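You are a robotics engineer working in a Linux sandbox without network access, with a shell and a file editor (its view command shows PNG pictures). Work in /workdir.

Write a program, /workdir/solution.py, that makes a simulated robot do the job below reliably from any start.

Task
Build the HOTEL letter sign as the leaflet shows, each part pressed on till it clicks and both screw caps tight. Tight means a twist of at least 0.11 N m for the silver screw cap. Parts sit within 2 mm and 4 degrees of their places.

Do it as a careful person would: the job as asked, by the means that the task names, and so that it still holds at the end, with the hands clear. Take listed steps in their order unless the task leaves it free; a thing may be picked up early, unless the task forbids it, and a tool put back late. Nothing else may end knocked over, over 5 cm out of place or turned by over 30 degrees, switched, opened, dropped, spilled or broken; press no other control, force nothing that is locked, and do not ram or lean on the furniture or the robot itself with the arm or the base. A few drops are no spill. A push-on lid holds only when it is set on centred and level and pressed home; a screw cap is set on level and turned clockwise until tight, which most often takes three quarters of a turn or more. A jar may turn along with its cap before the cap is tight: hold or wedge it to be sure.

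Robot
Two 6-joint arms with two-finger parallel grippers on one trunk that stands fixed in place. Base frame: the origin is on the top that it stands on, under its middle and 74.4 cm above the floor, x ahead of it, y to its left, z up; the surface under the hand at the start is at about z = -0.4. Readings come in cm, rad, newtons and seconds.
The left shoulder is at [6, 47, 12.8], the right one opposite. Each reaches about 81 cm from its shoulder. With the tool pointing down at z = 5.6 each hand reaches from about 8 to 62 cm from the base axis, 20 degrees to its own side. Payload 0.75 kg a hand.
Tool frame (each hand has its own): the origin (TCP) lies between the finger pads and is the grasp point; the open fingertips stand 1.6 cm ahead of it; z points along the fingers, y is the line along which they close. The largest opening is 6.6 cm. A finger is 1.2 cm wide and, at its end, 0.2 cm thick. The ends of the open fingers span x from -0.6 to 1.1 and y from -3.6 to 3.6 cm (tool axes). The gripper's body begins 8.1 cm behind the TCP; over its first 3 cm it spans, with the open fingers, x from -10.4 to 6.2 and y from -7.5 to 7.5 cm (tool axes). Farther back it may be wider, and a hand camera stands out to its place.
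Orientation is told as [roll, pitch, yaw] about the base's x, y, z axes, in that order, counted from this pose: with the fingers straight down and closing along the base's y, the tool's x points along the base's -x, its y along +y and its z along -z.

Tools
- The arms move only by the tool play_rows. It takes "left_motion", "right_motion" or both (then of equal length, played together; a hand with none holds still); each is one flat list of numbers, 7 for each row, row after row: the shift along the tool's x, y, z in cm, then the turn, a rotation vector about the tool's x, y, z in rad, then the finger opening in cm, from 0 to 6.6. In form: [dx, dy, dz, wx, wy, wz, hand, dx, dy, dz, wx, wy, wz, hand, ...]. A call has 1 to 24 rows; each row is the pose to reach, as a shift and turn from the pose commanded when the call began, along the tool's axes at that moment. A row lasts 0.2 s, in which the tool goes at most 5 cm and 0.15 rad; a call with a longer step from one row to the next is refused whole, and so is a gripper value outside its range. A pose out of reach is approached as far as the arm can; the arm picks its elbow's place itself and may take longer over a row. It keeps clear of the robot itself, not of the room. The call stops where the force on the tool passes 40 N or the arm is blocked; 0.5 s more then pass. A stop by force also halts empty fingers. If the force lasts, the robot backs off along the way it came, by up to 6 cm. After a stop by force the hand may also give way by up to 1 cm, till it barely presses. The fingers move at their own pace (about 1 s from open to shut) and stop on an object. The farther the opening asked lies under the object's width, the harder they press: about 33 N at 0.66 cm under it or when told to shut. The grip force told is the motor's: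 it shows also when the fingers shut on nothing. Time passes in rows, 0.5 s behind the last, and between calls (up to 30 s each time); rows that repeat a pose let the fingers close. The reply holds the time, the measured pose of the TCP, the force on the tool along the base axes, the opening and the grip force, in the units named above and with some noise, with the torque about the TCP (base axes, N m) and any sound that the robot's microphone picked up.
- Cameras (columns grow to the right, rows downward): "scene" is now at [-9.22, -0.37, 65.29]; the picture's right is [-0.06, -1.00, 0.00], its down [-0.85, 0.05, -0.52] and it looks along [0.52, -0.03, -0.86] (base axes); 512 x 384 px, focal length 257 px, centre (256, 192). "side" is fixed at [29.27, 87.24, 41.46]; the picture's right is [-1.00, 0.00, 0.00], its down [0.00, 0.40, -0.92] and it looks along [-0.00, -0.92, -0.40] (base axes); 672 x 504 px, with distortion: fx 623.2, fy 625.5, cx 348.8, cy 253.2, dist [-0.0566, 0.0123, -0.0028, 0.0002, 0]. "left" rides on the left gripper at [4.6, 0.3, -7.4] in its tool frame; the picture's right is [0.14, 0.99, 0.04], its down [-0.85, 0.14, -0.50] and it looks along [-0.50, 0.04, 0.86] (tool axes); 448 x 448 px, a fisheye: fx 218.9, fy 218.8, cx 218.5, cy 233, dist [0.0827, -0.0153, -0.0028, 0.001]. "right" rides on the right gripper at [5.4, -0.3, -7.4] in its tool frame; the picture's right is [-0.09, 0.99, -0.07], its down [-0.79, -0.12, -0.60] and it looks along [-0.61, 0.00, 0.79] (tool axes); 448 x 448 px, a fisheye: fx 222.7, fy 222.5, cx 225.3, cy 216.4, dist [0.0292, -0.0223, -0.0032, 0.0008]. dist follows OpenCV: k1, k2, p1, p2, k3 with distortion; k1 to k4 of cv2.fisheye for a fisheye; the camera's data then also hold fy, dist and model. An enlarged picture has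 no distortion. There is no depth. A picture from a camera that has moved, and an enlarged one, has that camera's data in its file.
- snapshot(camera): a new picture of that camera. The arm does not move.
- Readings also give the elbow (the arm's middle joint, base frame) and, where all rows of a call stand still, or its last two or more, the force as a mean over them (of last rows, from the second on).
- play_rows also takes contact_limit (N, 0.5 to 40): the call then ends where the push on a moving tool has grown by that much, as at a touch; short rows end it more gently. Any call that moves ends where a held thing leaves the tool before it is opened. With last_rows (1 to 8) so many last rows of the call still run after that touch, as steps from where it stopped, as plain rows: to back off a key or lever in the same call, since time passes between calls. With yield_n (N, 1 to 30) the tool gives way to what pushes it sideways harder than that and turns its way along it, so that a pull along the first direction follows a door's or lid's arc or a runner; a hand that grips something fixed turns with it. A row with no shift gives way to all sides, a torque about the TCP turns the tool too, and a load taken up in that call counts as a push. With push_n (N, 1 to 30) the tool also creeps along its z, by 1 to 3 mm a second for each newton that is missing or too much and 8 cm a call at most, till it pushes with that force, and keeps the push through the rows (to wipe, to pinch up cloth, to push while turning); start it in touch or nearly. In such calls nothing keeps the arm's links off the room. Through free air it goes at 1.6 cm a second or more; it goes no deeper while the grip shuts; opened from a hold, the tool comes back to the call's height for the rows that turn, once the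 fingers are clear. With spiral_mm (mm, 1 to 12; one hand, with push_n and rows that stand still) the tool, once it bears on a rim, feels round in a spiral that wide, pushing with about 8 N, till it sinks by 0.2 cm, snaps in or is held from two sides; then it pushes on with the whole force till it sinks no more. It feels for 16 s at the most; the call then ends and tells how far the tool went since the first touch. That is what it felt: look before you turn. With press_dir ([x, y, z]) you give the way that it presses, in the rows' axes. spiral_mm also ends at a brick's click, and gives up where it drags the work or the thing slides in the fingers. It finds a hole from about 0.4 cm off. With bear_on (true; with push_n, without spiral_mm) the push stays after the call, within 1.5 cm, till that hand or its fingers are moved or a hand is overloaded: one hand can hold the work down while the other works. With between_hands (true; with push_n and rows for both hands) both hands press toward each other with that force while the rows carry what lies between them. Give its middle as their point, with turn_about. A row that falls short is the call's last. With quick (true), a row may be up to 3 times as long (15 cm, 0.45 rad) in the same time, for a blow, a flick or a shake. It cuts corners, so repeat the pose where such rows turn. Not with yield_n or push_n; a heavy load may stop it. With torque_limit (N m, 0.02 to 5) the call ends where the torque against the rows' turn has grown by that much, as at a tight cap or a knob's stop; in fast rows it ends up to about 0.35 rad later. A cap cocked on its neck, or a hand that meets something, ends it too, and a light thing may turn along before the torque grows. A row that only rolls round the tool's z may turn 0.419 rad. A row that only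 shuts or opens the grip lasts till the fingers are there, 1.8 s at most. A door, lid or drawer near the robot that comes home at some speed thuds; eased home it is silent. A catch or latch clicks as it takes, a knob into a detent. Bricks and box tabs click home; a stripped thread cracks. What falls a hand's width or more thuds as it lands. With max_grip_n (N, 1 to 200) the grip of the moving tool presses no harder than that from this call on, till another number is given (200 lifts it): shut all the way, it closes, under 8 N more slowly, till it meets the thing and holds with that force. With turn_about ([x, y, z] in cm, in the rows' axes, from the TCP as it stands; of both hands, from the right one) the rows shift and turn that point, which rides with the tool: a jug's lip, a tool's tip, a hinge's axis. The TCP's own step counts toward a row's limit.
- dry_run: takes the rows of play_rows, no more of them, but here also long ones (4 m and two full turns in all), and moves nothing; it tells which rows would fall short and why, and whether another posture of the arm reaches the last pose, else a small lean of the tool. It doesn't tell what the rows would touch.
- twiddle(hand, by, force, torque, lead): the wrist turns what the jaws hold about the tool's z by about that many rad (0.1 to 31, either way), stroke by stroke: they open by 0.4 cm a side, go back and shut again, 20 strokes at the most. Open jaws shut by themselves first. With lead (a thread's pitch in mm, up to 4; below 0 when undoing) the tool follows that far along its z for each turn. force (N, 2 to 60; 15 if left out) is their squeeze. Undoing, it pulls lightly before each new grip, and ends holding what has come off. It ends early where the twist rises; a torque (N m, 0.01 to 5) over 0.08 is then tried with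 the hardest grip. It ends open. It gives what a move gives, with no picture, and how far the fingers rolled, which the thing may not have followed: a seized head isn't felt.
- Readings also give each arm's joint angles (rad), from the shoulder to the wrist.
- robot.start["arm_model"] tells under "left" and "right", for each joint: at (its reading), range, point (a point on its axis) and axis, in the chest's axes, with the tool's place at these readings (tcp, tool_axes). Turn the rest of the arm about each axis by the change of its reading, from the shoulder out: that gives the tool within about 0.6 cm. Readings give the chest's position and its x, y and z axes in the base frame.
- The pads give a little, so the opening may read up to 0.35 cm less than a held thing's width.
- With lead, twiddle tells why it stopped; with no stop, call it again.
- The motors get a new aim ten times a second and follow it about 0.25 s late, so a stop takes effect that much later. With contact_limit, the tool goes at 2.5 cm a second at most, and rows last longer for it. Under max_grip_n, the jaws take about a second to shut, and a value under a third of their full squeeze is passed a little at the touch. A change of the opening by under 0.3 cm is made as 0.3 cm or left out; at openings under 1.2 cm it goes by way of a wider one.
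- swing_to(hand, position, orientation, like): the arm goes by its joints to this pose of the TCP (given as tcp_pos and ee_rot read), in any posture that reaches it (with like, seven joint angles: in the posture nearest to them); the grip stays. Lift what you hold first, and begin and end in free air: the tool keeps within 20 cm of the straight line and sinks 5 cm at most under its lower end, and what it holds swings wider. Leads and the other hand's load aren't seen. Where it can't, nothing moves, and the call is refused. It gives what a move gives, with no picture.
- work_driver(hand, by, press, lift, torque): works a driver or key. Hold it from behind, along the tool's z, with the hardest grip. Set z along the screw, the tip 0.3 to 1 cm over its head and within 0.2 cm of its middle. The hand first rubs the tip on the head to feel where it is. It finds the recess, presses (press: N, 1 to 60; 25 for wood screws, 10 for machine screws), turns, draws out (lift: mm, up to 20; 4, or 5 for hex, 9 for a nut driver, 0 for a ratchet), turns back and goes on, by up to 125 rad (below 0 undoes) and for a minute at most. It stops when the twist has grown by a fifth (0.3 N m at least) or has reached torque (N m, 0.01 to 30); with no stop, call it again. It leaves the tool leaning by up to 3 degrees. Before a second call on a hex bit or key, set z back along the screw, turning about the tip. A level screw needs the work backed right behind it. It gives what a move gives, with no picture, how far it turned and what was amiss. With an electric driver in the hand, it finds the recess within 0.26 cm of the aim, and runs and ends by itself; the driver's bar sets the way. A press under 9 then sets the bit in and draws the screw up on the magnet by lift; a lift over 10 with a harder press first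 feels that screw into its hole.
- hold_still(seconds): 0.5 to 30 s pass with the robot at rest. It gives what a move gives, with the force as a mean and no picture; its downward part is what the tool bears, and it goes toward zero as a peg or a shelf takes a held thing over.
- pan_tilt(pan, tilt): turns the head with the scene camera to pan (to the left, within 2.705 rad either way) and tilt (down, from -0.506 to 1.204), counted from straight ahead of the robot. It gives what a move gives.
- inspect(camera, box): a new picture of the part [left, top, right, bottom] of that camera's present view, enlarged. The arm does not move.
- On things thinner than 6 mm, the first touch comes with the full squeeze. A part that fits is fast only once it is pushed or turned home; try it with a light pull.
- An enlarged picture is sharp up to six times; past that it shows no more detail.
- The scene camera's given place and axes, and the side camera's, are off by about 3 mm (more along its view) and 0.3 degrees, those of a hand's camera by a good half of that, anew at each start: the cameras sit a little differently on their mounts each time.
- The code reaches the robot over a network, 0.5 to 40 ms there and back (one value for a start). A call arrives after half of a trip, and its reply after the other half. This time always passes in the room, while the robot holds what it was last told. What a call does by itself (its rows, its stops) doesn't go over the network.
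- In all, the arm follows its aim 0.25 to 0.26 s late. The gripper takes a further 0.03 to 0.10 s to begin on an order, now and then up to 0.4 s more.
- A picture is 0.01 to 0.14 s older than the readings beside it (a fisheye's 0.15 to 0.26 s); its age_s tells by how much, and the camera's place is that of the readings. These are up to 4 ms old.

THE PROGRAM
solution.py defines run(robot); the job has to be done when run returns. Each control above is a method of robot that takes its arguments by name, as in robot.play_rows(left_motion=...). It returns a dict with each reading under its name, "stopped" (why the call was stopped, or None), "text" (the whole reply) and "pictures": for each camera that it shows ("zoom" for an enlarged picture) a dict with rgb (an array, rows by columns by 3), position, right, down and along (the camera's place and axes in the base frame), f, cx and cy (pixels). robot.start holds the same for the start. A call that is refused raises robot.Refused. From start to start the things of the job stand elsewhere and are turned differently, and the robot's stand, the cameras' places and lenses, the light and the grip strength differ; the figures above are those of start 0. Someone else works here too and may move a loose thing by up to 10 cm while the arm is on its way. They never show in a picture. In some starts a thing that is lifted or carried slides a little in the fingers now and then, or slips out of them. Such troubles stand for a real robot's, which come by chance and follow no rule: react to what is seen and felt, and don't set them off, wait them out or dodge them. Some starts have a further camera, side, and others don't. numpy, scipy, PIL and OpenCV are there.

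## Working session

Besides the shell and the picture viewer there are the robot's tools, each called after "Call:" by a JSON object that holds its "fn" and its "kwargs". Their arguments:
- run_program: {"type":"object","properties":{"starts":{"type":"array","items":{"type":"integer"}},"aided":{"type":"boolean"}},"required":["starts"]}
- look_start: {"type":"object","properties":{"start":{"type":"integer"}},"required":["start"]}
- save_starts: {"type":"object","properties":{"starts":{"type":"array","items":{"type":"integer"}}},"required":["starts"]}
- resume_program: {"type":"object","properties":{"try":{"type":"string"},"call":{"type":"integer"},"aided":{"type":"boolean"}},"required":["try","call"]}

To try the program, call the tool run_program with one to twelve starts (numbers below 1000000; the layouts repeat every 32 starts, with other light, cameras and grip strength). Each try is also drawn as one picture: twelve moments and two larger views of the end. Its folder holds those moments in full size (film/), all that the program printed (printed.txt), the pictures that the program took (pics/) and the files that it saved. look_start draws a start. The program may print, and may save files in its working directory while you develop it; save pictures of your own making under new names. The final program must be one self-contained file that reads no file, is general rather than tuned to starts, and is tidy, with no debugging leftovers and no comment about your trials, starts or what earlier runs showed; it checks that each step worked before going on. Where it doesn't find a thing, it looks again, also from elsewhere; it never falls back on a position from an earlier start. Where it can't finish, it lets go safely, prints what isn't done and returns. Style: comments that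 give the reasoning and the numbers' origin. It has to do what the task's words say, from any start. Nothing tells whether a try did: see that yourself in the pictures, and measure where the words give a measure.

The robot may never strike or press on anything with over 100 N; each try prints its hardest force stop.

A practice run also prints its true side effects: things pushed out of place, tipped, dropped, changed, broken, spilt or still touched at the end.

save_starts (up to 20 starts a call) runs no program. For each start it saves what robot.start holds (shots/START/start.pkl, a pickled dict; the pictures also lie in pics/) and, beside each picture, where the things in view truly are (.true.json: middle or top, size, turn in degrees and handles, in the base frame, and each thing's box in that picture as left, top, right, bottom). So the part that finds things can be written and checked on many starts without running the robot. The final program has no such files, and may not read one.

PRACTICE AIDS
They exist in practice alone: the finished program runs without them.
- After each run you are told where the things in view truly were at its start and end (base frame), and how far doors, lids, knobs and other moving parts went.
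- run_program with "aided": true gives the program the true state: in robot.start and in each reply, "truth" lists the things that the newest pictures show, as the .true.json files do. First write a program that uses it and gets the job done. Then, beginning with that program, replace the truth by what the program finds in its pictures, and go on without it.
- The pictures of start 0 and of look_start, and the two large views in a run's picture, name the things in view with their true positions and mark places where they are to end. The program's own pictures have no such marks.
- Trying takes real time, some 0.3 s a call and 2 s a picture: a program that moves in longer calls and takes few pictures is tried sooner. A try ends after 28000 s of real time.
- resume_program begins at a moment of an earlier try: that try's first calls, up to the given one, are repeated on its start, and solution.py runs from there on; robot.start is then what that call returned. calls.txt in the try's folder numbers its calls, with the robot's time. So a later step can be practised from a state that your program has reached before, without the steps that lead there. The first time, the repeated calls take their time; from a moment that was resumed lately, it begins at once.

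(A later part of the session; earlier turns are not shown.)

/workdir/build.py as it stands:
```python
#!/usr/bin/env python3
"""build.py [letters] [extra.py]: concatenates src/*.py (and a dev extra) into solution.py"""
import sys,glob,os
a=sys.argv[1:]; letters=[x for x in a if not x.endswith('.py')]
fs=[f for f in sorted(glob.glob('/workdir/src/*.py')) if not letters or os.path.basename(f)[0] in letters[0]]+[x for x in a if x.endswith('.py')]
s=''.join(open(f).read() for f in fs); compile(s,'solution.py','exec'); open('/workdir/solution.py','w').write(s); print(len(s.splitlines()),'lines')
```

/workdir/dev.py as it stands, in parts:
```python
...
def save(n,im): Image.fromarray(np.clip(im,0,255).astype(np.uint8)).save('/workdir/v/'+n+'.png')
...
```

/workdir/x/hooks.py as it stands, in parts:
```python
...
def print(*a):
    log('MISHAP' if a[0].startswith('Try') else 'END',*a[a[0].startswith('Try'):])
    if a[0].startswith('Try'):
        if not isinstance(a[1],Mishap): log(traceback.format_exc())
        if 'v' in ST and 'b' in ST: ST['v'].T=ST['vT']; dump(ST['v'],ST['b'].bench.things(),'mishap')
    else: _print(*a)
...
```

View /workdir/v/a.png

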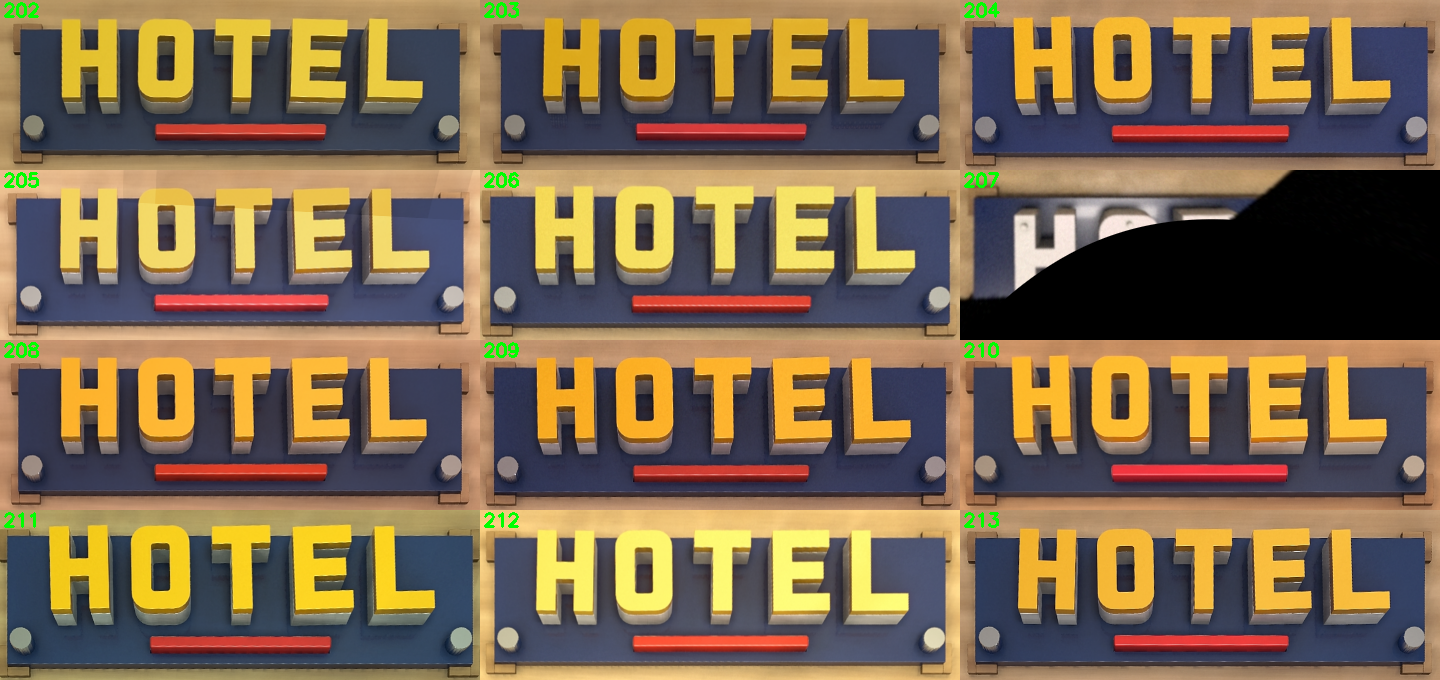

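```bash
cd /workdir && ./build.py && ./seg 058_start207 470 520 | cut -c1-220; ls runs/058_start207 | grep -E "^0(4|5)[0-9]" | tr '\n' ' '; grep SURVEY runs/058_start207/log.txt | head -5 | cut -c1-120; tail -3 runs/058_start207/log.txt | cut -c1-150; grep MOVE runs/058_start207/log.txt | tail -1
```

```text
2414 lines
 472 lower [-1.4 1 10.3]
 473 push 18 [24.8 -3.29 3.81] [-1.3 -.5 18.2]
 474 HEARD snap None [.1 -1.1 23]
 474 push 24 [24.79 -3.32 3.7] [.1 -1.1 23]
 475 push 0 [24.73 -3.13 3.75] [-2.2 2.7 -1]
 477 #56 look .91/770 [.01 -0 -.03] STANDS .93 [-.01 -.06 .1 -.02 -0 0]
 477 MOVE block E left [50.52 24.96 1.09] -> [35.58 -.94 1.5] stage lean 14 10 w 5.40 cost 4.0 wall 859
 482 #57 look .78/204 [-.07 .02 .04] part .79 [-.02 .02 -.1 .01 -.16 0] 
 493 HEARD None stopped in row 1 (left hand): the force on the tool passed its limit at 40 N (the readings are from after the stop); th
 493 #58 look .71/54 [-.08 .03 -.06] took None .72 w 5.76 miss [.41 .31 .28]
 493 MISHAP stopped in row 1 (left hand): the force on the tool passed its limit at 40 N (the readings are from after the stop); the co
 494 HEARD thud None [.6 -.8 .1]
 499 #59 SURVEY missing [('block' 'E')] scale .965 [23.35 -3.36 1.5]
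 499 MOVE block L left [32.62 18.79 1.52] -> [35.58 -.94 1.5] stage lean 0 0 w 1.83 cost 4.7 wall 922
040seated.jpg 041seated.jpg 042.pkl 042sight.jpg 044hold.jpg 045hold.jpg 046seated.jpg 047seated.jpg 048.pkl 048sight.jpg 049mishap.jpg 050s.pkl 050survey.jpg 051.pkl 051sight.jpg 053hold.jpg 054hold.jpg 055seated.jpg 056seated.jpg 057.pkl 057sight.jpg 058mishap.jpg 059s.pkl 059survey.jpg    5 #1 SURVEY missing [] scale 0.965 [23.45 -3.34  1.5 ]
 430 #50 SURVEY missing [] scale 0.965 [23.44 -3.32  1.5 ]
 499 #59 SURVEY missing [('block', 'E')] scale 0.965 [23.35 -3.36  1.5 ]
 610 #69 SURVEY missing [('block', 'E')] scale 0.965 [23.34 -3.35  1.5 ]
 643 #71 SURVEY missing [('block', 'E')] scale 0.965 [23.34 -3.35  1.5 ]
5483    #382 look 0.89/495 [ 0.06 -0.04 -0.01] part 0.70 [-0. -0.  0. -0. -0.  0.] 
5483 #383 SURVEY missing [] scale 0.965 [23.34 -3.35  1.5 ]
5517 END Not done: block 4, face 1, face 2, face 3, face 4, face 5, bar 1, cap 1, cap 2
4920 MOVE block E right [ 29.52 -10.01   5.43] -> [38.17 -2.04  1.5 ] stage lean 52 30 w 4.82 cost 5.0 wall 8514
```

```bash
cd /workdir; ls; wc -l solution.py src/*; grep -n "vain_searches\|SEARCHES\|PATIENCE" solution.py; ls runs/058_start207 | head -100
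```

```text
build.py
cal.pkl
cal.sh
cal2.pkl
cal3.pkl
chk
cols.npy
crop
crop2
dev.py
dr
e1.py
ed.py
ends.py
ends2.py
final_057.py
lg
log.txt
mont.py
ms
o1
o1.txt
o176.pkl
o2
o2.txt
p1.py
pics
pk
plates.pkl
res
runs
seg
settle.txt
shots
solution.py
src
src_019
src_022
src_025
src_029
src_032
src_036
src_043
src_045
src_056
st.py
start0
stats.py
t1.py
t10.py
t11.py
t12.py
t13.py
t14.py
t15.py
t16.py
t17.py
t18.py
t19.py
t2.py
t20.py
t21.py
t22.py
t23.py
t24.py
t25.py
t26.py
t27.py
t28.py
t29.py
t3.py
t30.py
t31.py
t32.py
t33.py
t34.py
t35.py
t36.py
t37.py
t38.py
t39.py
t4.py
t40.py
t41.py
t42.py
t43.py
t44.py
t45.py
t46.py
t47.py
t48.py
t49.py
t5.py
t50.py
t51.py
t52.py
t53.py
t54.py
t55.py
t56.py
t57.py
t58.py
t59.py
t6.py
t60.py
t61.py
t62.py
t63.py
t64.py
t65.py
t66.py
t67.py
t68.py
t69.py
t7.py
t70.py
t71.py
t8.py
t9.py
v
worlds.pkl
x
  2414 solution.py
   167 src/a_geom.py
   324 src/b_shapes.py
   170 src/c_fit.py
   162 src/d_chain.py
   271 src/e_arm.py
   222 src/f_survey.py
   338 src/g_bench.py
   257 src/h_plan.py
   292 src/i_job.py
   211 src/j_run.py
  4828 total
2213:PATIENCE = 50
2214:SEARCHES = 5                                       # likewise after so many vain searches of the whole bench
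2224:        self.vain_searches = 0                     # since the last part was made fast
2268:            self.vain_searches += 1
2361:            robot.clicks = self.vain_searches = 0
2396:    while max(actions.values(), default=0) < PATIENCE + 5:
2403:            if still_open and actions[still_open] <= PATIENCE and job.vain_searches < SEARCHES:
001s.pkl
001survey.jpg
008.pkl
008sight.jpg
010hold.jpg
011hold.jpg
012seated.jpg
013.pkl
013sight.jpg
015hold.jpg
016hold.jpg
017seated.jpg
018.pkl
018sight.jpg
020hold.jpg
021hold.jpg
022seated.jpg
023.pkl
023sight.jpg
025hold.jpg
026hold.jpg
027seated.jpg
028.pkl
028sight.jpg
030hold.jpg
031.pkl
031sight.jpg
033hold.jpg
034hold.jpg
035seated.jpg
036.pkl
036sight.jpg
038hold.jpg
039hold.jpg
040seated.jpg
041seated.jpg
042.pkl
042sight.jpg
044hold.jpg
045hold.jpg
046seated.jpg
047seated.jpg
048.pkl
048sight.jpg
049mishap.jpg
050s.pkl
050survey.jpg
051.pkl
051sight.jpg
053hold.jpg
054hold.jpg
055seated.jpg
056seated.jpg
057.pkl
057sight.jpg
058mishap.jpg
059s.pkl
059survey.jpg
060.pkl
060sight.jpg
062hold.jpg
063.pkl
063sight.jpg
065hold.jpg
066hold.jpg
067seated.jpg
068seated.jpg
069s.pkl
069survey.jpg
071s.pkl
071survey.jpg
073s.pkl
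073survey.jpg
074.pkl
074sight.jpg
075s.pkl
075survey.jpg
077s.pkl
077survey.jpg
079s.pkl
079survey.jpg
081s.pkl
081survey.jpg
083s.pkl
083survey.jpg
084.pkl
084sight.jpg
085.pkl
085sight.jpg
086.pkl
086sight.jpg
087.pkl
087sight.jpg
088.pkl
088mishap.jpg
088sight.jpg
089s.pkl
089survey.jpg
090mishap.jpg
090s.pkl
```

```bash
cd /workdir; cat src/j_run.py; python3 -c "
from PIL import Image
ims=[Image.open('runs/058_start207/'+n) for n in ['057sight.jpg','058mishap.jpg','059survey.jpg']]
print([i.size for i in ims])
W=max(i.size[0] for i in ims); H=sum(i.size[1] for i in ims)
m=Image.new('RGB',(W,H)); y=0
for i in ims: m.paste(i,(0,y)); y+=i.size[1]
m.save('v/a.png'); print(m.size)
"
```

```text
# --------------------------------------------------------------------------
# The job
# --------------------------------------------------------------------------

# The leaflet's steps after the first (the plate lies in its stops): which parts, and how many.
STEPS = dict(module=5, block=5, face=5, bar=1, cap=2)
# A part takes two to five actions, an upside-down bar ten. After so many in vain, the job is given up.
PATIENCE = 50
SEARCHES = 5                                       # likewise after so many vain searches of the whole bench


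class Job:
    """Decides what to do next from what is known, so it can go on after any mishap."""

    def __init__(self, robot):
        self.robot = Listener(robot)
        self.arms = [Arm(self.robot, "left"), Arm(self.robot, "right")]
        self.bench = self.camera = self.fitter = None
        self.vain_searches = 0                     # since the last part was made fast
        # In turn, so that a false find (a lamp mirrored in the plate) doesn't keep it from the others.
        self.lookouts = itertools.cycle(itertools.product(self.arms, ((42, 32), (24, 40), (38, 10), (15, 12))))

    def open_seats(self):
        done = [(part.kind, part.seat) for part in self.bench.seated if part.fast] if self.bench else []
        return [(kind, i) for kind in STEPS for i in range(STEPS[kind]) if (kind, i) not in done]

    def begin(self):
        """Clears the view, and finds the plate and the parts."""
        for arm in self.arms:
            arm.swing(arm.chain.angles(arm.rest))
        for pan, tilt in ((0, 1.0), (0.2, 0.9), (-0.2, 1.1)):
            self.robot.pan_tilt(pan=pan, tilt=tilt)
            view = panorama(self.robot)
            plate = find_plate(view)
            if plate:
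                self.bench, self.camera = Bench(view, *plate), view.T
                self.bench.search(view)
                self.fitter = Fitter(self.robot, self.arms, self.bench)
                return
        raise Mishap("the plate is nowhere to be seen")

    def survey(self):
        """Looks over the bench with the arms drawn in. The head hasn't moved since the first look."""
        self.fitter.use(None)
        view = panorama(self.robot)
        view.T = self.camera
        self.bench.review(view)
        self.bench.search(view)

    def look_around(self):
        """Looks for missing parts again, and then with the hand cameras from all over the bench."""
        bench = self.bench
        self.survey()
        for _ in range(8):
            if bench.missing():
                arm, (x, y) = next(self.lookouts)
                self.fitter.use(arm)
                spot = flat(x, y * np.sign(arm.chain.shoulder[1]), bench.level + 14, np.random.uniform(-0.5, 0.5))
                arm.travel(spot @ pose(turn=DOWN), bench.relief(), WIDEST)
                bench.search(arm.look(bench.things() + [bench.mat]))
        if bench.missing():
            bench.refuted.clear()
            self.vain_searches += 1
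            raise Mishap("a part is nowhere to be seen")

    def recover(self):
        """Sets down what is held, draws the arms in and looks over the bench anew."""
        fitter = self.fitter
        if not fitter:
            return
        if fitter.arm:
            fitter.arm.shunned.append(fitter.arm.T)
        # Unless seen to be gone, what has come loose is under the uppermost part next to the hand.
        uppermost = {(part.kind == "bar", part.seat): part for part in self.bench.seated
                     if part.fast and part.kind != "cap"}
        tips = np.array([apply(arm.T, TIP) for arm in self.arms])
        for part in sorted(uppermost.values(), key=lambda part: part.distance(tips).min())[:self.robot.pops]:
            part.fast, part.was_fast, part.doubts = False, True, 0
        self.robot.pops = 0
        for arm in sorted(self.arms, key=lambda arm: arm.held is not None):
            if arm.held or norm((arm.T - arm.rest)[:3, 3]) > 5:
                fitter.arm = arm
                if arm.stops > 2:
                    # Its own way out is barred again and again, so the robot is to find one.
                    arm.stops = 0
                    arm.swing(arm.chain.angles(arm.rest))
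                if arm.held in self.bench.loose and arm.width > 0.5:
                    arm.go([raised(arm.T, 2)])
                    arm.swing(arm.q)
                    fitter.put_away()
                else:
                    arm.release()
                    arm.swing(arm.q)
                fitter.use(None)
        self.survey()

    def choose(self):
        """The next part and its seat, from the pairing that needs the fewest regrasps."""
        bench, kind = self.bench, self.open_seats()[0][0]
        numbers = [i for other, i in self.open_seats() if other == kind]
        parts = [part for part in bench.loose if part.kind == kind]
        costs = np.full((len(parts), len(numbers)), 100.0)
        for (j, part), (k, i) in itertools.product(enumerate(parts), enumerate(numbers)):
            if part.letter in ("", LETTERS[i]):
                costs[j, k] = min(4, direct_cost(bench, self.arms, part, seats_of(bench, kind, i)))
        j, k = min(zip(*linear_sum_assignment(costs)), key=lambda pair: costs[pair])
        return parts[j], numbers[k]

    def move(self, part, number=None):
        """Brings a part one move nearer to the seat with that number or, with none, out of the way."""
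        bench, fitter = self.bench, self.fitter
        moves = next_moves(bench, self.arms, part, [] if number is None else seats_of(bench, part.kind, number))
        if not moves:
            bench.refute(part)
            raise Mishap("there is no way to grasp the " + part.kind)
        if not fitter.take(moves[0]):
            return
        move = moves[-1]
        if len(moves) > 1:
            fitter.hand_over(moves[0].target, move)
        if move.last:
            self.robot.clicks = 0
            fitter.insert(move.target)
            part.T, part.seat, part.was_fast, part.doubts = move.target, number, False, 0
            bench.loose.remove(part)
            bench.seated.append(part)
            if part.kind != "cap":
                move.arm.release()
        else:
            fitter.carry(raised(move.target, 2))
            fitter.check_hold()
            fitter.set_down(move.target)

    def fasten(self, parts):
        """Makes the last of these seated parts fast; any others lie under it."""
        robot, fitter, part = self.robot, self.fitter, parts[-1]
        home = robot.clicks >= len(parts) and part.kind != "cap"
        if not home and (part.doubts >= 2 or robot.clicks < len(parts) - 1):
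            self.bench.unseat(part)
            if part.kind != "bar" or not part.bottomed:
                raise Mishap("the part has to come out again")
            # Down on the groove's floor with no click: it is upside down.
            part.T, part.tops = rolled(part.T, 2), np.array([1, -1, -1, -1])
        elif part.kind == "cap":
            home = fitter.screw_on(part)
        elif not home:
            fitter.press_home(part, len(parts))
            home = robot.clicks >= len(parts)
            if not home and part.doubts >= 2 and part.bottomed and part.was_fast:
                home = fitter.stands_out(part) < 0.07
            seen = fitter.seen_in_seat(part) if home and part.kind == "block" else None
            if seen is not None:
                # A block may sit a degree askew, which is more than its face's play.
                part.T = moved(part.T, gap(part.T, seen) * [1, 1, 0, 0, 0, 1])
        if home:
            robot.clicks = self.vain_searches = 0
            for part in parts:
                part.fast = True
            for arm in self.arms:
                arm.shunned.clear()
            if not self.open_seats():
                self.survey()                      # a last check that all parts are still in their seats

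    def advance(self):
        """Does the next thing that the first open step needs."""
        bench = self.bench
        if not bench:
            return self.begin()
        for arm in self.arms:
            if not arm.calibrated:
                self.fitter.calibrate(arm)
        unfastened = [part for part in bench.seated if not part.fast]
        unfastened = [part for part in unfastened if part.kind != "cap"] or unfastened
        if unfastened:
            part, number = unfastened[-1], unfastened[-1].seat
        elif any(part.kind == self.open_seats()[0][0] for part in bench.loose):
            part, number = self.choose()
        else:
            return self.look_around()
        # A loose part that lies on the seat or close by it is cleared away first.
        in_place = part.at(seats_of(bench, part.kind, number)[0])
        for other in bench.loose:
            if other is not part and in_place.distance(other.points()).min() < (0.5 if unfastened else 1):
                return self.move(other)
        return self.fasten(unfastened) if unfastened else self.move(part, number)


def run(robot):
    job, trouble = Job(robot), False
    actions = collections.Counter()                # by the number of open seats; five spare ones to let go
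    while max(actions.values(), default=0) < PATIENCE + 5:
        still_open = len(job.open_seats())
        actions[still_open] += 1
        try:
            if trouble:
                job.recover()
                trouble = False
            if still_open and actions[still_open] <= PATIENCE and job.vain_searches < SEARCHES:
                job.advance()
            else:
                if job.fitter:
                    job.fitter.use(None)
                break
        # numpy raises the other two where a picture or a plan leaves nothing to compute with.
        except (Mishap, ValueError, IndexError) as mishap:
            print("Trying anew:", mishap)
            trouble = True
    todo = [f"{kind} {i + 1}" for kind, i in job.open_seats()]
    print("Not done: " + ", ".join(todo) if todo else "The sign is built.")
[(896, 896), (896, 896), (1901, 831)]
(1901, 2623)
```

View /workdir/v/a.png

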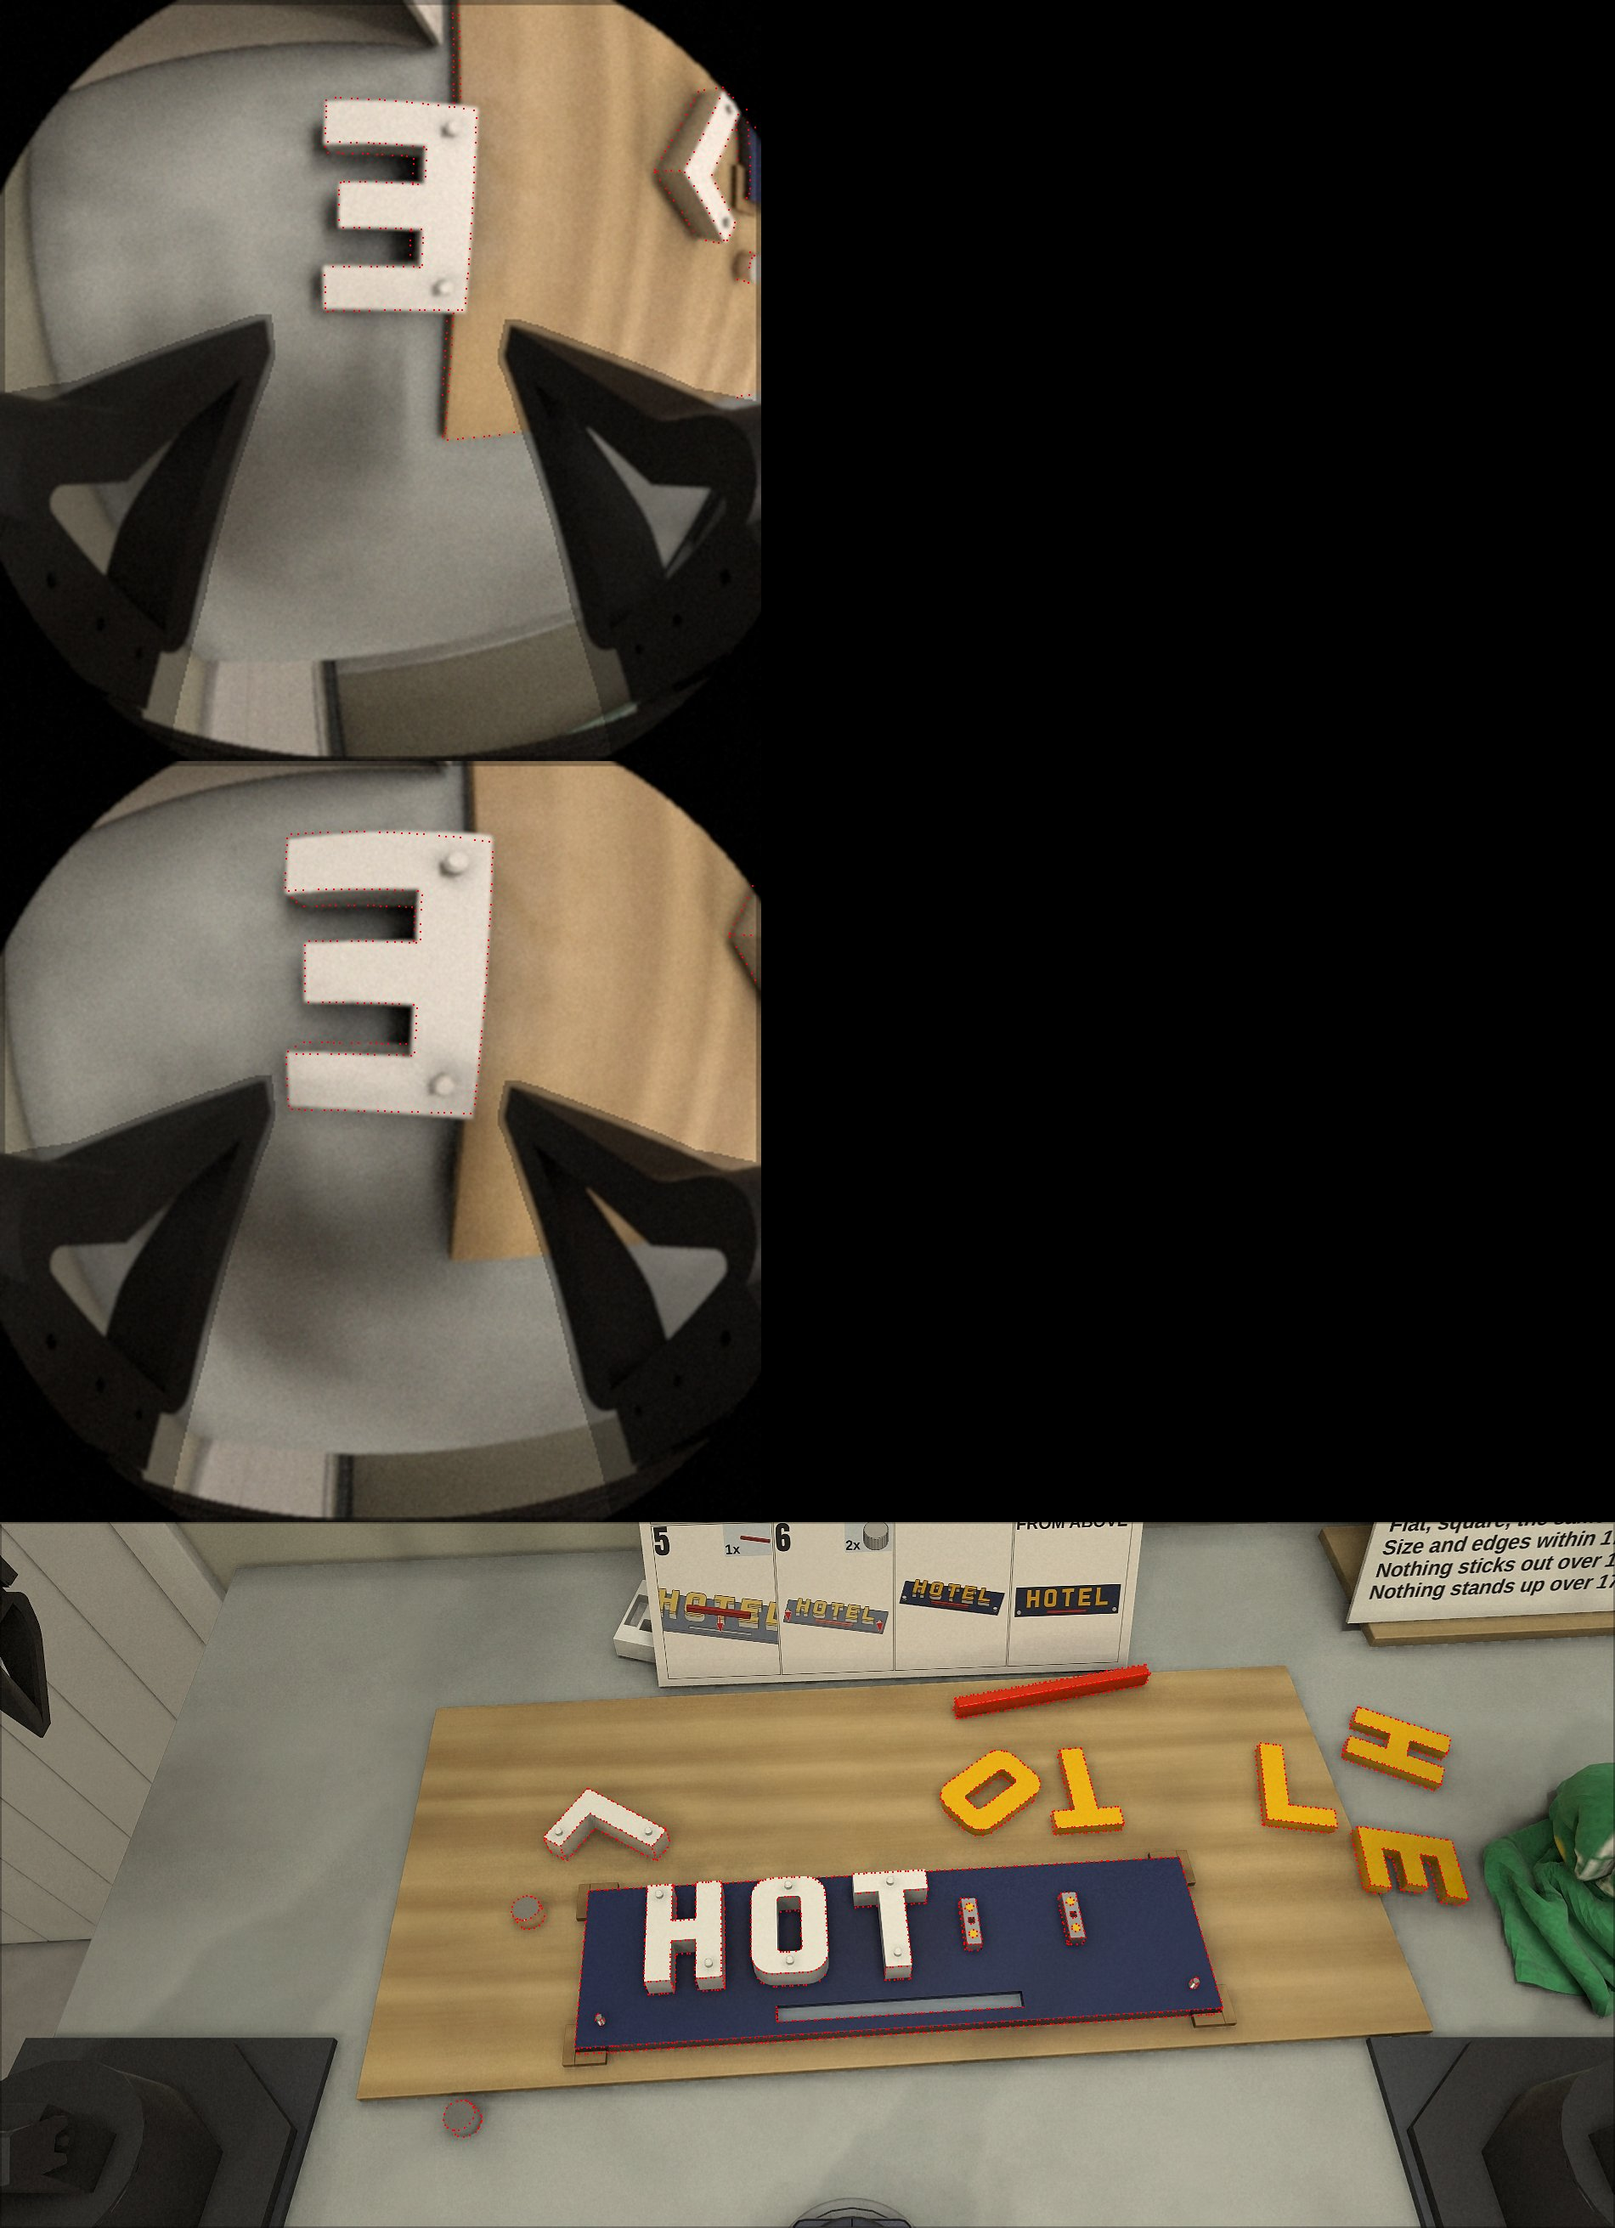

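```bash
cd /workdir; ./seg 058_start207 470 505 | cut -c1-260; grep -n "def take" -A75 src/i_job.py
```

```text
 472 lower [-1.4 1 10.3]
 473 push 18 [24.8 -3.29 3.81] [-1.3 -.5 18.2]
 474 HEARD snap None [.1 -1.1 23]
 474 push 24 [24.79 -3.32 3.7] [.1 -1.1 23]
 475 push 0 [24.73 -3.13 3.75] [-2.2 2.7 -1]
 477 #56 look .91/770 [.01 -0 -.03] STANDS .93 [-.01 -.06 .1 -.02 -0 0]
 477 MOVE block E left [50.52 24.96 1.09] -> [35.58 -.94 1.5] stage lean 14 10 w 5.40 cost 4.0 wall 859
 482 #57 look .78/204 [-.07 .02 .04] part .79 [-.02 .02 -.1 .01 -.16 0] 
 493 HEARD None stopped in row 1 (left hand): the force on the tool passed its limit at 40 N (the readings are from after the stop); th
 493 #58 look .71/54 [-.08 .03 -.06] took None .72 w 5.76 miss [.41 .31 .28]
 493 MISHAP stopped in row 1 (left hand): the force on the tool passed its limit at 40 N (the readings are from after the stop); the co
 494 HEARD thud None [.6 -.8 .1]
 499 #59 SURVEY missing [('block' 'E')] scale .965 [23.35 -3.36 1.5]
 499 MOVE block L left [32.62 18.79 1.52] -> [35.58 -.94 1.5] stage lean 0 0 w 1.83 cost 4.7 wall 922
45:    def take(self, move):
46-        """Picks a part up, unless a closer look calls for another plan."""
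47-        self.use(move.arm)
48-        arm, bench, part = move.arm, self.bench, move.part
49-        # The first look is from above, whatever the grasp: a grazing view misjudges distance.
50-        axis = np.cross((part.T @ move.grasp)[:3, 2], -UP)
51-        upright = np.r_[0, 0, 0, unit(axis) * max(0, np.arcsin(norm(axis)) - 0.35)]
52-        arm.travel(backed(moved(part.T, upright) @ move.grasp, 4.5), bench.relief(), WIDEST)
53-        found, score = bench.find_again(self.look_at(part), part)
54-        if score < least_score(part.kind) - 0.05:
55-            bench.refute(part)
56-            raise Mishap("the part isn't where it was")
57-        change = gap(part.T, found.T)
58-        part.T, part.tops = found.T, found.tops
59-        if norm(change[:3]) > 0.5 or norm(change[3:]) > 0.2:
60-            return False
61-        if upright.any():
62-            arm.go([backed(part.T @ move.grasp, 4.5)])
63-        self.close_on(move, spread((0.12, 0.12, 0.03), (0.005, 0.005, 0.03)))
64-        return True
65-
66-    def close_on(self, move, covariance):
67-        """Takes a last look from 2 cm, goes down and shuts the fingers."""
68-        arm, part = move.arm, move.part
69-        opening = opening_for(move, self.bench.relief(part))
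70-        for _ in range(3):
71-            arm.settle(backed(part.T @ move.grasp, 2), 0.25, 2, opening)
72-            fit = fit_body(self.look_at(part), part, self.bench.things(part), covariance)
73-            if fit.score < least_score(part.kind) - 0.2:
74-                raise Mishap("the part has just been moved")
75-            part.T = fit.T
76-            if arm.settle(part.T @ move.grasp, 0.13, 3, give_up=0.6) < 0.35:
77-                break
78-        else:
79-            raise Mishap("the fingers don't get round the part")
80-        arm.play([arm.aim], 0)
81-        # The pads give by about 1 mm.
82-        if abs(arm.width + 0.1 - move.width) > 0.25:
83-            raise Mishap("the fingers didn't get the part")
84-        # Closing has centred and aligned it.
85-        slide = gap(inv(move.grasp), inv(arm.T) @ part.T) * [1, 0, 1, 0, 1, 0]
86-        arm.held, arm.hold, arm.grip = part, moved(inv(move.grasp), slide), arm.width
87-        part.seat = None
88-
89-    def hand_over(self, place, move):
90-        """Holds the part out, for the other hand to take."""
91-        giver, bench = self.arm, self.bench
92-        self.carry(place)
93-        self.check_hold()
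94-        self.arm = move.arm
95-        self.arm.travel(backed(move.part.T @ move.grasp, 6), bench.relief(), move.width + SLACK)
96-        self.look_at(move.part)
97-        self.close_on(move, spread((0.2, 0.2, 0.03), 0.02, self.arm.T))
98-        giver.release(6)
99-        giver.travel(giver.rest, bench.relief(), WIDEST)
100-
101-    def carry(self, T):
102-        """Brings the held part to a pose."""
103-        self.arm.travel(T @ inv(self.arm.hold), self.bench.relief(self.arm.held))
104-
105-    def check_hold(self):
106-        """Looks where the hand is, and how the part sits in it."""
107-        arm, bench, part = self.arm, self.bench, self.arm.held
108-        if arm.width < arm.grip - 0.5:
109-            raise Mishap("the part has slipped out")
110-        part.T = arm.T @ arm.hold
111-        near_sign = bench.plate.distance(part.T[:3, 3]) < 7
112-        view = arm.look(bench.sign() if near_sign else bench.things(part) + [bench.mat], bench.loose)
113-        view.T = inv(arm.T) @ arm.calibration.poses(arm.q)[1]
114-        # Between the fingers it can slide along the tool's x and z, and turn about y. The
115-        # depth of the narrow bar and caps shows only to 3 mm, worse than the grasp gave it.
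116-        depth = 0.02 if part.kind in ("bar", "cap") else 0.15
117-        fit = fit_body(view, part.at(arm.hold), [], spread((0.15, 0.05, depth), (0.03, 0.05, 0.02)))
118-        if fit.score < 0.85:
119-            depth = depth if part.kind == "bar" else 0.45
120-            slid = fit_body(view, part.at(arm.hold), [], spread((0.45, 0.05, depth), (0.03, 0.15, 0.02)))
```

```bash
cd /workdir; cat src/e_arm.py
```

```text
# A finger's cross-sections (x0, x1, inner y, outer y, z) in the tool's frame,
# y counted from half the opening; measured in the hand and side cameras'
# pictures. The fingers meet at their tips only.
FINGER = [(-0.15, 0.85, 0.0, 0.1, 1.55), (-0.7, 1.15, 0.15, 0.78, 0.05),
          (-1.82, 1.75, 0.46, 2.15, -3.0), (-2.4, 2.5, 0.6, 2.7, -4.6), (-2.4, 2.6, 0.6, 2.7, -8.1)]
# Cross-sections (x0, x1, half y, z) of the rest, from its outline in the scene camera's
# pictures: two each of the fingers' rail, the bracket and the hand camera, one of the wrist.
HAND = [(-3, 2.2, 7.7, -6.9), (-3, 2.2, 7.7, -10), (-11.2, -3, 2.7, -9.3), (-11.2, -3, 2.7, -14),
        (3, 6.3, 1.9, -6.5), (6.3, 7.2, 1.9, -7.8), (-4, 4, 4, -20)]
TIP = np.array([0.35, 0.0, 1.55])                  # midway between the fingertips
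WIDEST = 6.6
# Each joint sticks until its aim is about this far away (measured in small steps).
DEAD_BAND = np.array([0.008, 0.02, -0.02, 0.008, 0.008, 0.012])
STIFFNESS = np.array([3440, 21200, 18200, 800, 2960, 800])  # N cm/rad, measured by pressing
ROUND = np.array([(np.cos(1.3 * i), np.sin(1.3 * i), 0) for i in range(18)])  # rows; a turn a second


def finger_corners(opening, side):
    """The corners of one finger's cross-sections, inner ones first."""
    return np.array([[(x, side * (opening / 2 + y), z) for y in (y0, y1) for x in (x0, x1)]
                     for x0, x1, y0, y1, z in FINGER])


def hand_points(opening):
    """Points on the last 4.5 cm of the fingers, and coarser ones on the rest of the hand."""
    ends, rest = [], []
    for side in (-1, 1):
        corners = finger_corners(opening, side)
        rings = np.hstack([corners, (corners[:, ::2] + corners[:, 1::2]) / 2])
        ends += [*np.linspace(rings[0], rings[1], 5)[:-1], *np.linspace(rings[1], rings[2], 5)]
        rest += list(corners[3:])
    for x0, x1, y, z in HAND:
        outline = np.array([(x0, -y, z), (x1, -y, z), (x1, y, z), (x0, y, z)])
        rest += [np.linspace(a, b, int(norm(b - a) / 2.2) + 2)[1:] for a, b in zip(outline, np.roll(outline, 1, 0))]
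    return np.vstack(ends), np.vstack(rest)


def backed(T, distance):
    return T @ pose((0, 0, -distance))


class Mishap(Exception):
    """Things are not as expected: time to let go, look over the bench and try anew."""


class Listener:
    """Passes calls on to the robot, and counts the catches heard to take and to come loose."""

    def __init__(self, robot):
        self.robot, self.start = robot, robot.start
        self.clicks = self.pops = 0

    def __getattr__(self, control):
        def call(**arguments):
            try:
                reply = getattr(self.robot, control)(**arguments)
            except self.robot.Refused as refusal:
                raise Mishap(str(refusal)) from refusal
            heard = str(reply.get("heard"))
            self.clicks += heard.count("snap") + heard.count("click")
            self.pops += heard.count("pop")
            return reply
        return call


class Arm:
    """Moves one arm, and knows where its tool truly is."""

    def __init__(self, robot, name):
        self.robot, self.name = robot, name
        start = robot.start
        self.chain = Chain(start["arm_model"][name], np.array(start["chest position"]))
        # Drawn in like this, it hides nothing from the scene camera.
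        self.rest = pose(self.chain.shoulder + (19, 0, 13), DOWN)
        self.fixes = self.stops = 0                # looks that gave its pose; stops since it last rested
        self.shunned = []                          # poses at which something has just gone wrong
        self.held = self.hold = self.grip = None   # the part in hand, its pose there, its width
        self.note(robot.hold_still(seconds=0.5))
        self.aim, self.opening = self.q, min(self.width, WIDEST)
        mount = inv(self.chain.tool(self.q)) @ self.snapshot().T
        self.calibration = Calibration(self.chain, mount, np.array(start["pictures"]["scene"]["position"]))

    def note(self, reply):
        self.force, self.torque = (np.array(reply[self.name + key]) for key in ("_contact_force", "_ft_torque"))
        self.q = self.chain.angles(read_pose(reply, self.name))
        self.width = reply[self.name + "_gripper_width"]
        return reply

    @property
    def T(self):
        return self.calibration.poses(self.q)[0]

    @property
    def calibrated(self):
        return self.fixes >= 3

    def snapshot(self):
        return View(self.robot.snapshot(camera=self.name)["pictures"][self.name])

    def find_mount(self):
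        """Corrects the camera's place on the hand by the outline of the open fingers."""
        view = self.snapshot()
        view.T = self.calibration.mount
        lines = []
        for side in (-1, 1):
            tip, _, root = finger_corners(self.width, side)[:3]
            lines += [(tip[0], root[0], 20), (tip[3], root[3], 20), (tip[0], tip[1], 6)]
        points = np.vstack([a + np.linspace(0.12, 0.8, n)[:, None] * (b - a) for a, b, n in lines])
        tangents = np.vstack([[unit(b - a)] * n for a, b, n in lines])
        fit = match(view, np.eye(4), points, tangents, spread(0.2, 1e-4))
        if fit.score > 0.5:
            self.calibration.mount = inv(fit.T) @ view.T
        return fit.score > 0.5

    def picture(self):
        """A picture of the hand camera, without the fingers and the lens's black corners."""
        view = self.snapshot()
        view.T = self.calibration.mount
        view.usable[:] = 0
        cv2.circle(view.usable, np.int32(view.centre), int(1.2 * view.f[0]), 1, -1)
        for side in (-1, 1):
            corners = finger_corners(self.width, side)
            for a, b in zip(corners, corners[1:]):
                slices = view.project(np.linspace(a, b, 5))
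                for pair in zip(slices, slices[1:]):
                    cv2.fillConvexPoly(view.usable, cv2.convexHull(np.int32(np.vstack(pair).round())), 0)
        view.usable = cv2.erode(view.usable, np.ones((7, 7)), borderValue=0)
        view.T = self.calibration.poses(self.q)[1]
        return view

    def look(self, landmarks, others=()):
        """Takes a picture and finds the camera's pose from the things in it."""
        view = self.picture()
        view.T, covariance = self.calibration.expect(self.q)
        expected, origin = view.T, pose(view.T[:3, 3])
        T = origin
        for first in (True, False):
            points, tangents = visible_edges(view, landmarks, others)
            view.T, points = expected, points - origin[:3, 3]
            fit = (match(view, T, points, tangents, 2 * covariance) if first else
                   refine(view, points, tangents, T, origin, np.linalg.inv(2 * covariance), (3, 2, 2)))
            T = fit.T
            view.T = origin @ inv(T) @ expected
        # While the search is wide, a wrong pose may score up to 0.7.
        if fit.score > (0.5 if self.calibrated else 0.72):
            self.calibration.learn(self.q, view.T, fit.information / 2)
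            self.fixes += 1
        else:
            view.T = expected
        return view

    def aim_for(self, q):
        """The aim that makes up for gravity's sag (fitted to the readings)."""
        upper, fore = np.sin(q[1]), np.sin(q[1] + q[2])
        return q - np.array([0, 0.016 * upper + 0.011 * fore, 0.0087 * fore, 0, 0, 0])

    def swing(self, q):
        """Goes to an absolute pose, after which the robot's aim is known exactly."""
        T = self.chain.tool(self.aim_for(q))
        self.note(self.robot.swing_to(hand=self.name, position=T[:3, 3].tolist(),
                                      orientation=list(map(float, roll_pitch_yaw(T)))))
        self.aim = self.aim_for(q)

    def play(self, aims, opening=None, step=4.5):
        """Plays rows through these joint aims, with more between them where a step (cm) is too long."""
        self.opening = self.opening if opening is None else float(np.clip(opening, 0, WIDEST))
        path = []
        for a, b in zip([self.aim, *aims], aims):
            for n in itertools.count(int(abs(b - a).max() / 0.145) + 1):
                tools = [self.chain.tool(q) for q in np.linspace(a, b, n + 1)]
                sizes = norm(np.reshape(list(map(gap, tools, tools[1:])), (n, 2, 3)))
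                if (sizes < (step, 0.145)).all():
                    break
            path += list(np.linspace(a, b, n + 1)[1:])
        for chunk in np.array_split(path, (len(path) + 23) // 24):
            back = inv(self.chain.tool(self.aim))
            rows = [np.r_[gap(pose(), back @ self.chain.tool(aim)), self.opening] for aim in chunk]
            reply = self.note(self.robot.play_rows(**{self.name + "_motion": np.ravel(rows).tolist()}))
            if reply["stopped"] or "out of reach" in reply["text"]:
                self.aim = self.q                  # as the robot has it after a stop
                self.stops += 1
                if "left the tool" in reply["text"]:
                    self.held = None
                raise Mishap(reply["stopped"] or "out of reach")
            self.aim = chunk[-1]
            if self.robot.pops:
                raise Mishap("a fitted part has come loose")

    def go(self, poses, opening=None, step=2.0):
        aims = [self.aim_for(self.calibration.angles(T)) for T in poses]
        # The last row stands still: the hand camera's pictures are 0.25 s old.
        self.play(aims + aims[-1:], opening, step)

    def travel(self, goal, relief, opening=None):
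        """Goes to a pose over all that is in the way, and over a part that someone may have moved there."""
        points = np.vstack([*hand_points(self.width), *hand_points(opening or self.width)])
        start = self.T
        clearance = 1.6 if norm((goal - start)[:2, 3]) < 6 else 4
        if self.held:
            # A load goes low in case it falls; yet it may slide by 8 mm, and sag if held off its middle.
            points = np.vstack([points, apply(self.hold, self.held.shape.points[::4])])
            clearance = 2 + 2 * ramp(norm(self.hold[:3, 3] - TIP), 0.5, 3)
        for height in min(start[2, 3], goal[2, 3]) + np.arange(0, 25, 1.5):
            ends = [raised(T, max(0, height - T[2, 3])) for T in (start, goal)]
            path = np.linspace(*map(self.calibration.angles, ends), 40)
            poses = np.array([self.calibration.poses(q)[0] for q in path])
            room = relief.headroom(apply(poses, points), 1.25)
            if room.min() > clearance:
                break
        self.go([T for T, end in zip(ends, (start, goal)) if T[2, 3] > end[2, 3]] + [goal], opening, 4.0)

    def settle(self, T, within, tries, opening=None, give_up=np.inf):
        """Brings the tool to T, and tells how far off it is. The aim runs ahead by
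        the joints' dead band, then swings through it and dies down, which leaves
        them near its middle; what remains is taken off the next try's aim."""
        q = self.calibration.angles(T)
        aim = self.aim_for(q)
        fading = np.array([1.5, -1.3, 1.1, -0.9, 0.7, -0.5, 0])[:, None]
        ahead = np.clip(3 * (q - self.q), -0.7 * abs(DEAD_BAND), 0.7 * abs(DEAD_BAND))
        approach = list(np.linspace(self.aim_for(self.q), aim, 4)[[1, 2, 3, 3]] + ahead)
        for attempt in range(tries):
            self.play(approach + list(aim + fading * DEAD_BAND), opening)
            error = norm(gap(self.T, T) * [1, 1, 0.5, 3, 3, 6])
            if not within < error < give_up:
                break
            aim, approach = aim + (q - self.q) / (attempt + 1.5), []
        return error

    def tip_rates(self, q):
        return self.chain.jacobian(q, apply(self.chain.tool(q), TIP))

    def above(self, T, height):
        """The pose from which lower, along its arc about the shoulder, gets to T."""
        way = self.tip_rates(self.calibration.angles(T))[:3, 1]
        return pose(height * way / way[2]) @ T

    def lower(self, distance, force):
        """Lowers onto something by the shoulder alone: the other joints stay stuck,
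        so nothing drifts sideways."""
        lever = -self.tip_rates(self.q)[2, 1]
        aim = self.aim.copy()
        aim[1] = self.aim_for(self.q)[1] + DEAD_BAND[1] + distance / lever + force * lever / STIFFNESS[1]
        self.play([*np.linspace(self.aim, aim, 7)[1:], aim])

    def push(self, forces, aim):
        """Plays rows that add these forces (N) at the fingertips to what the aim brings."""
        self.play(list(aim + forces @ self.tip_rates(self.q)[:3] / STIFFNESS))

    def stir(self):
        """Pushes round and round with a growing force, while the wrist rolls to and fro by a degree."""
        forces = np.linspace([1], [3.3], len(ROUND)) * ROUND
        rolls = np.outer(0.03 * np.sin(0.8 * np.arange(len(ROUND))), np.eye(6)[5])
        self.push(np.pad(forces, ((0, 2), (0, 0))), self.aim + np.pad(rolls, ((0, 2), (0, 0))))

    def slide(self, shifts):
        """Pushes so that the fingertips, unless held up, make these level shifts."""
        rates = self.tip_rates(self.q)[:2]
        forces = np.array(shifts)[:, :2] @ np.linalg.inv(rates / STIFFNESS @ rates.T)
        self.push(np.insert(forces, 2, 0, 1), self.aim)

    def release(self, retreat=3.5):
        """Opens only as far as the plan has found room for, and backs out."""
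        self.held = None
        self.play([self.aim] * 2, self.width + SLACK + 0.1)
        self.go([backed(self.T, retreat)])

    def offset_from(self, T):
        """How far the held part is from a pose."""
        return (self.T @ self.hold - T)[:3, 3]
```

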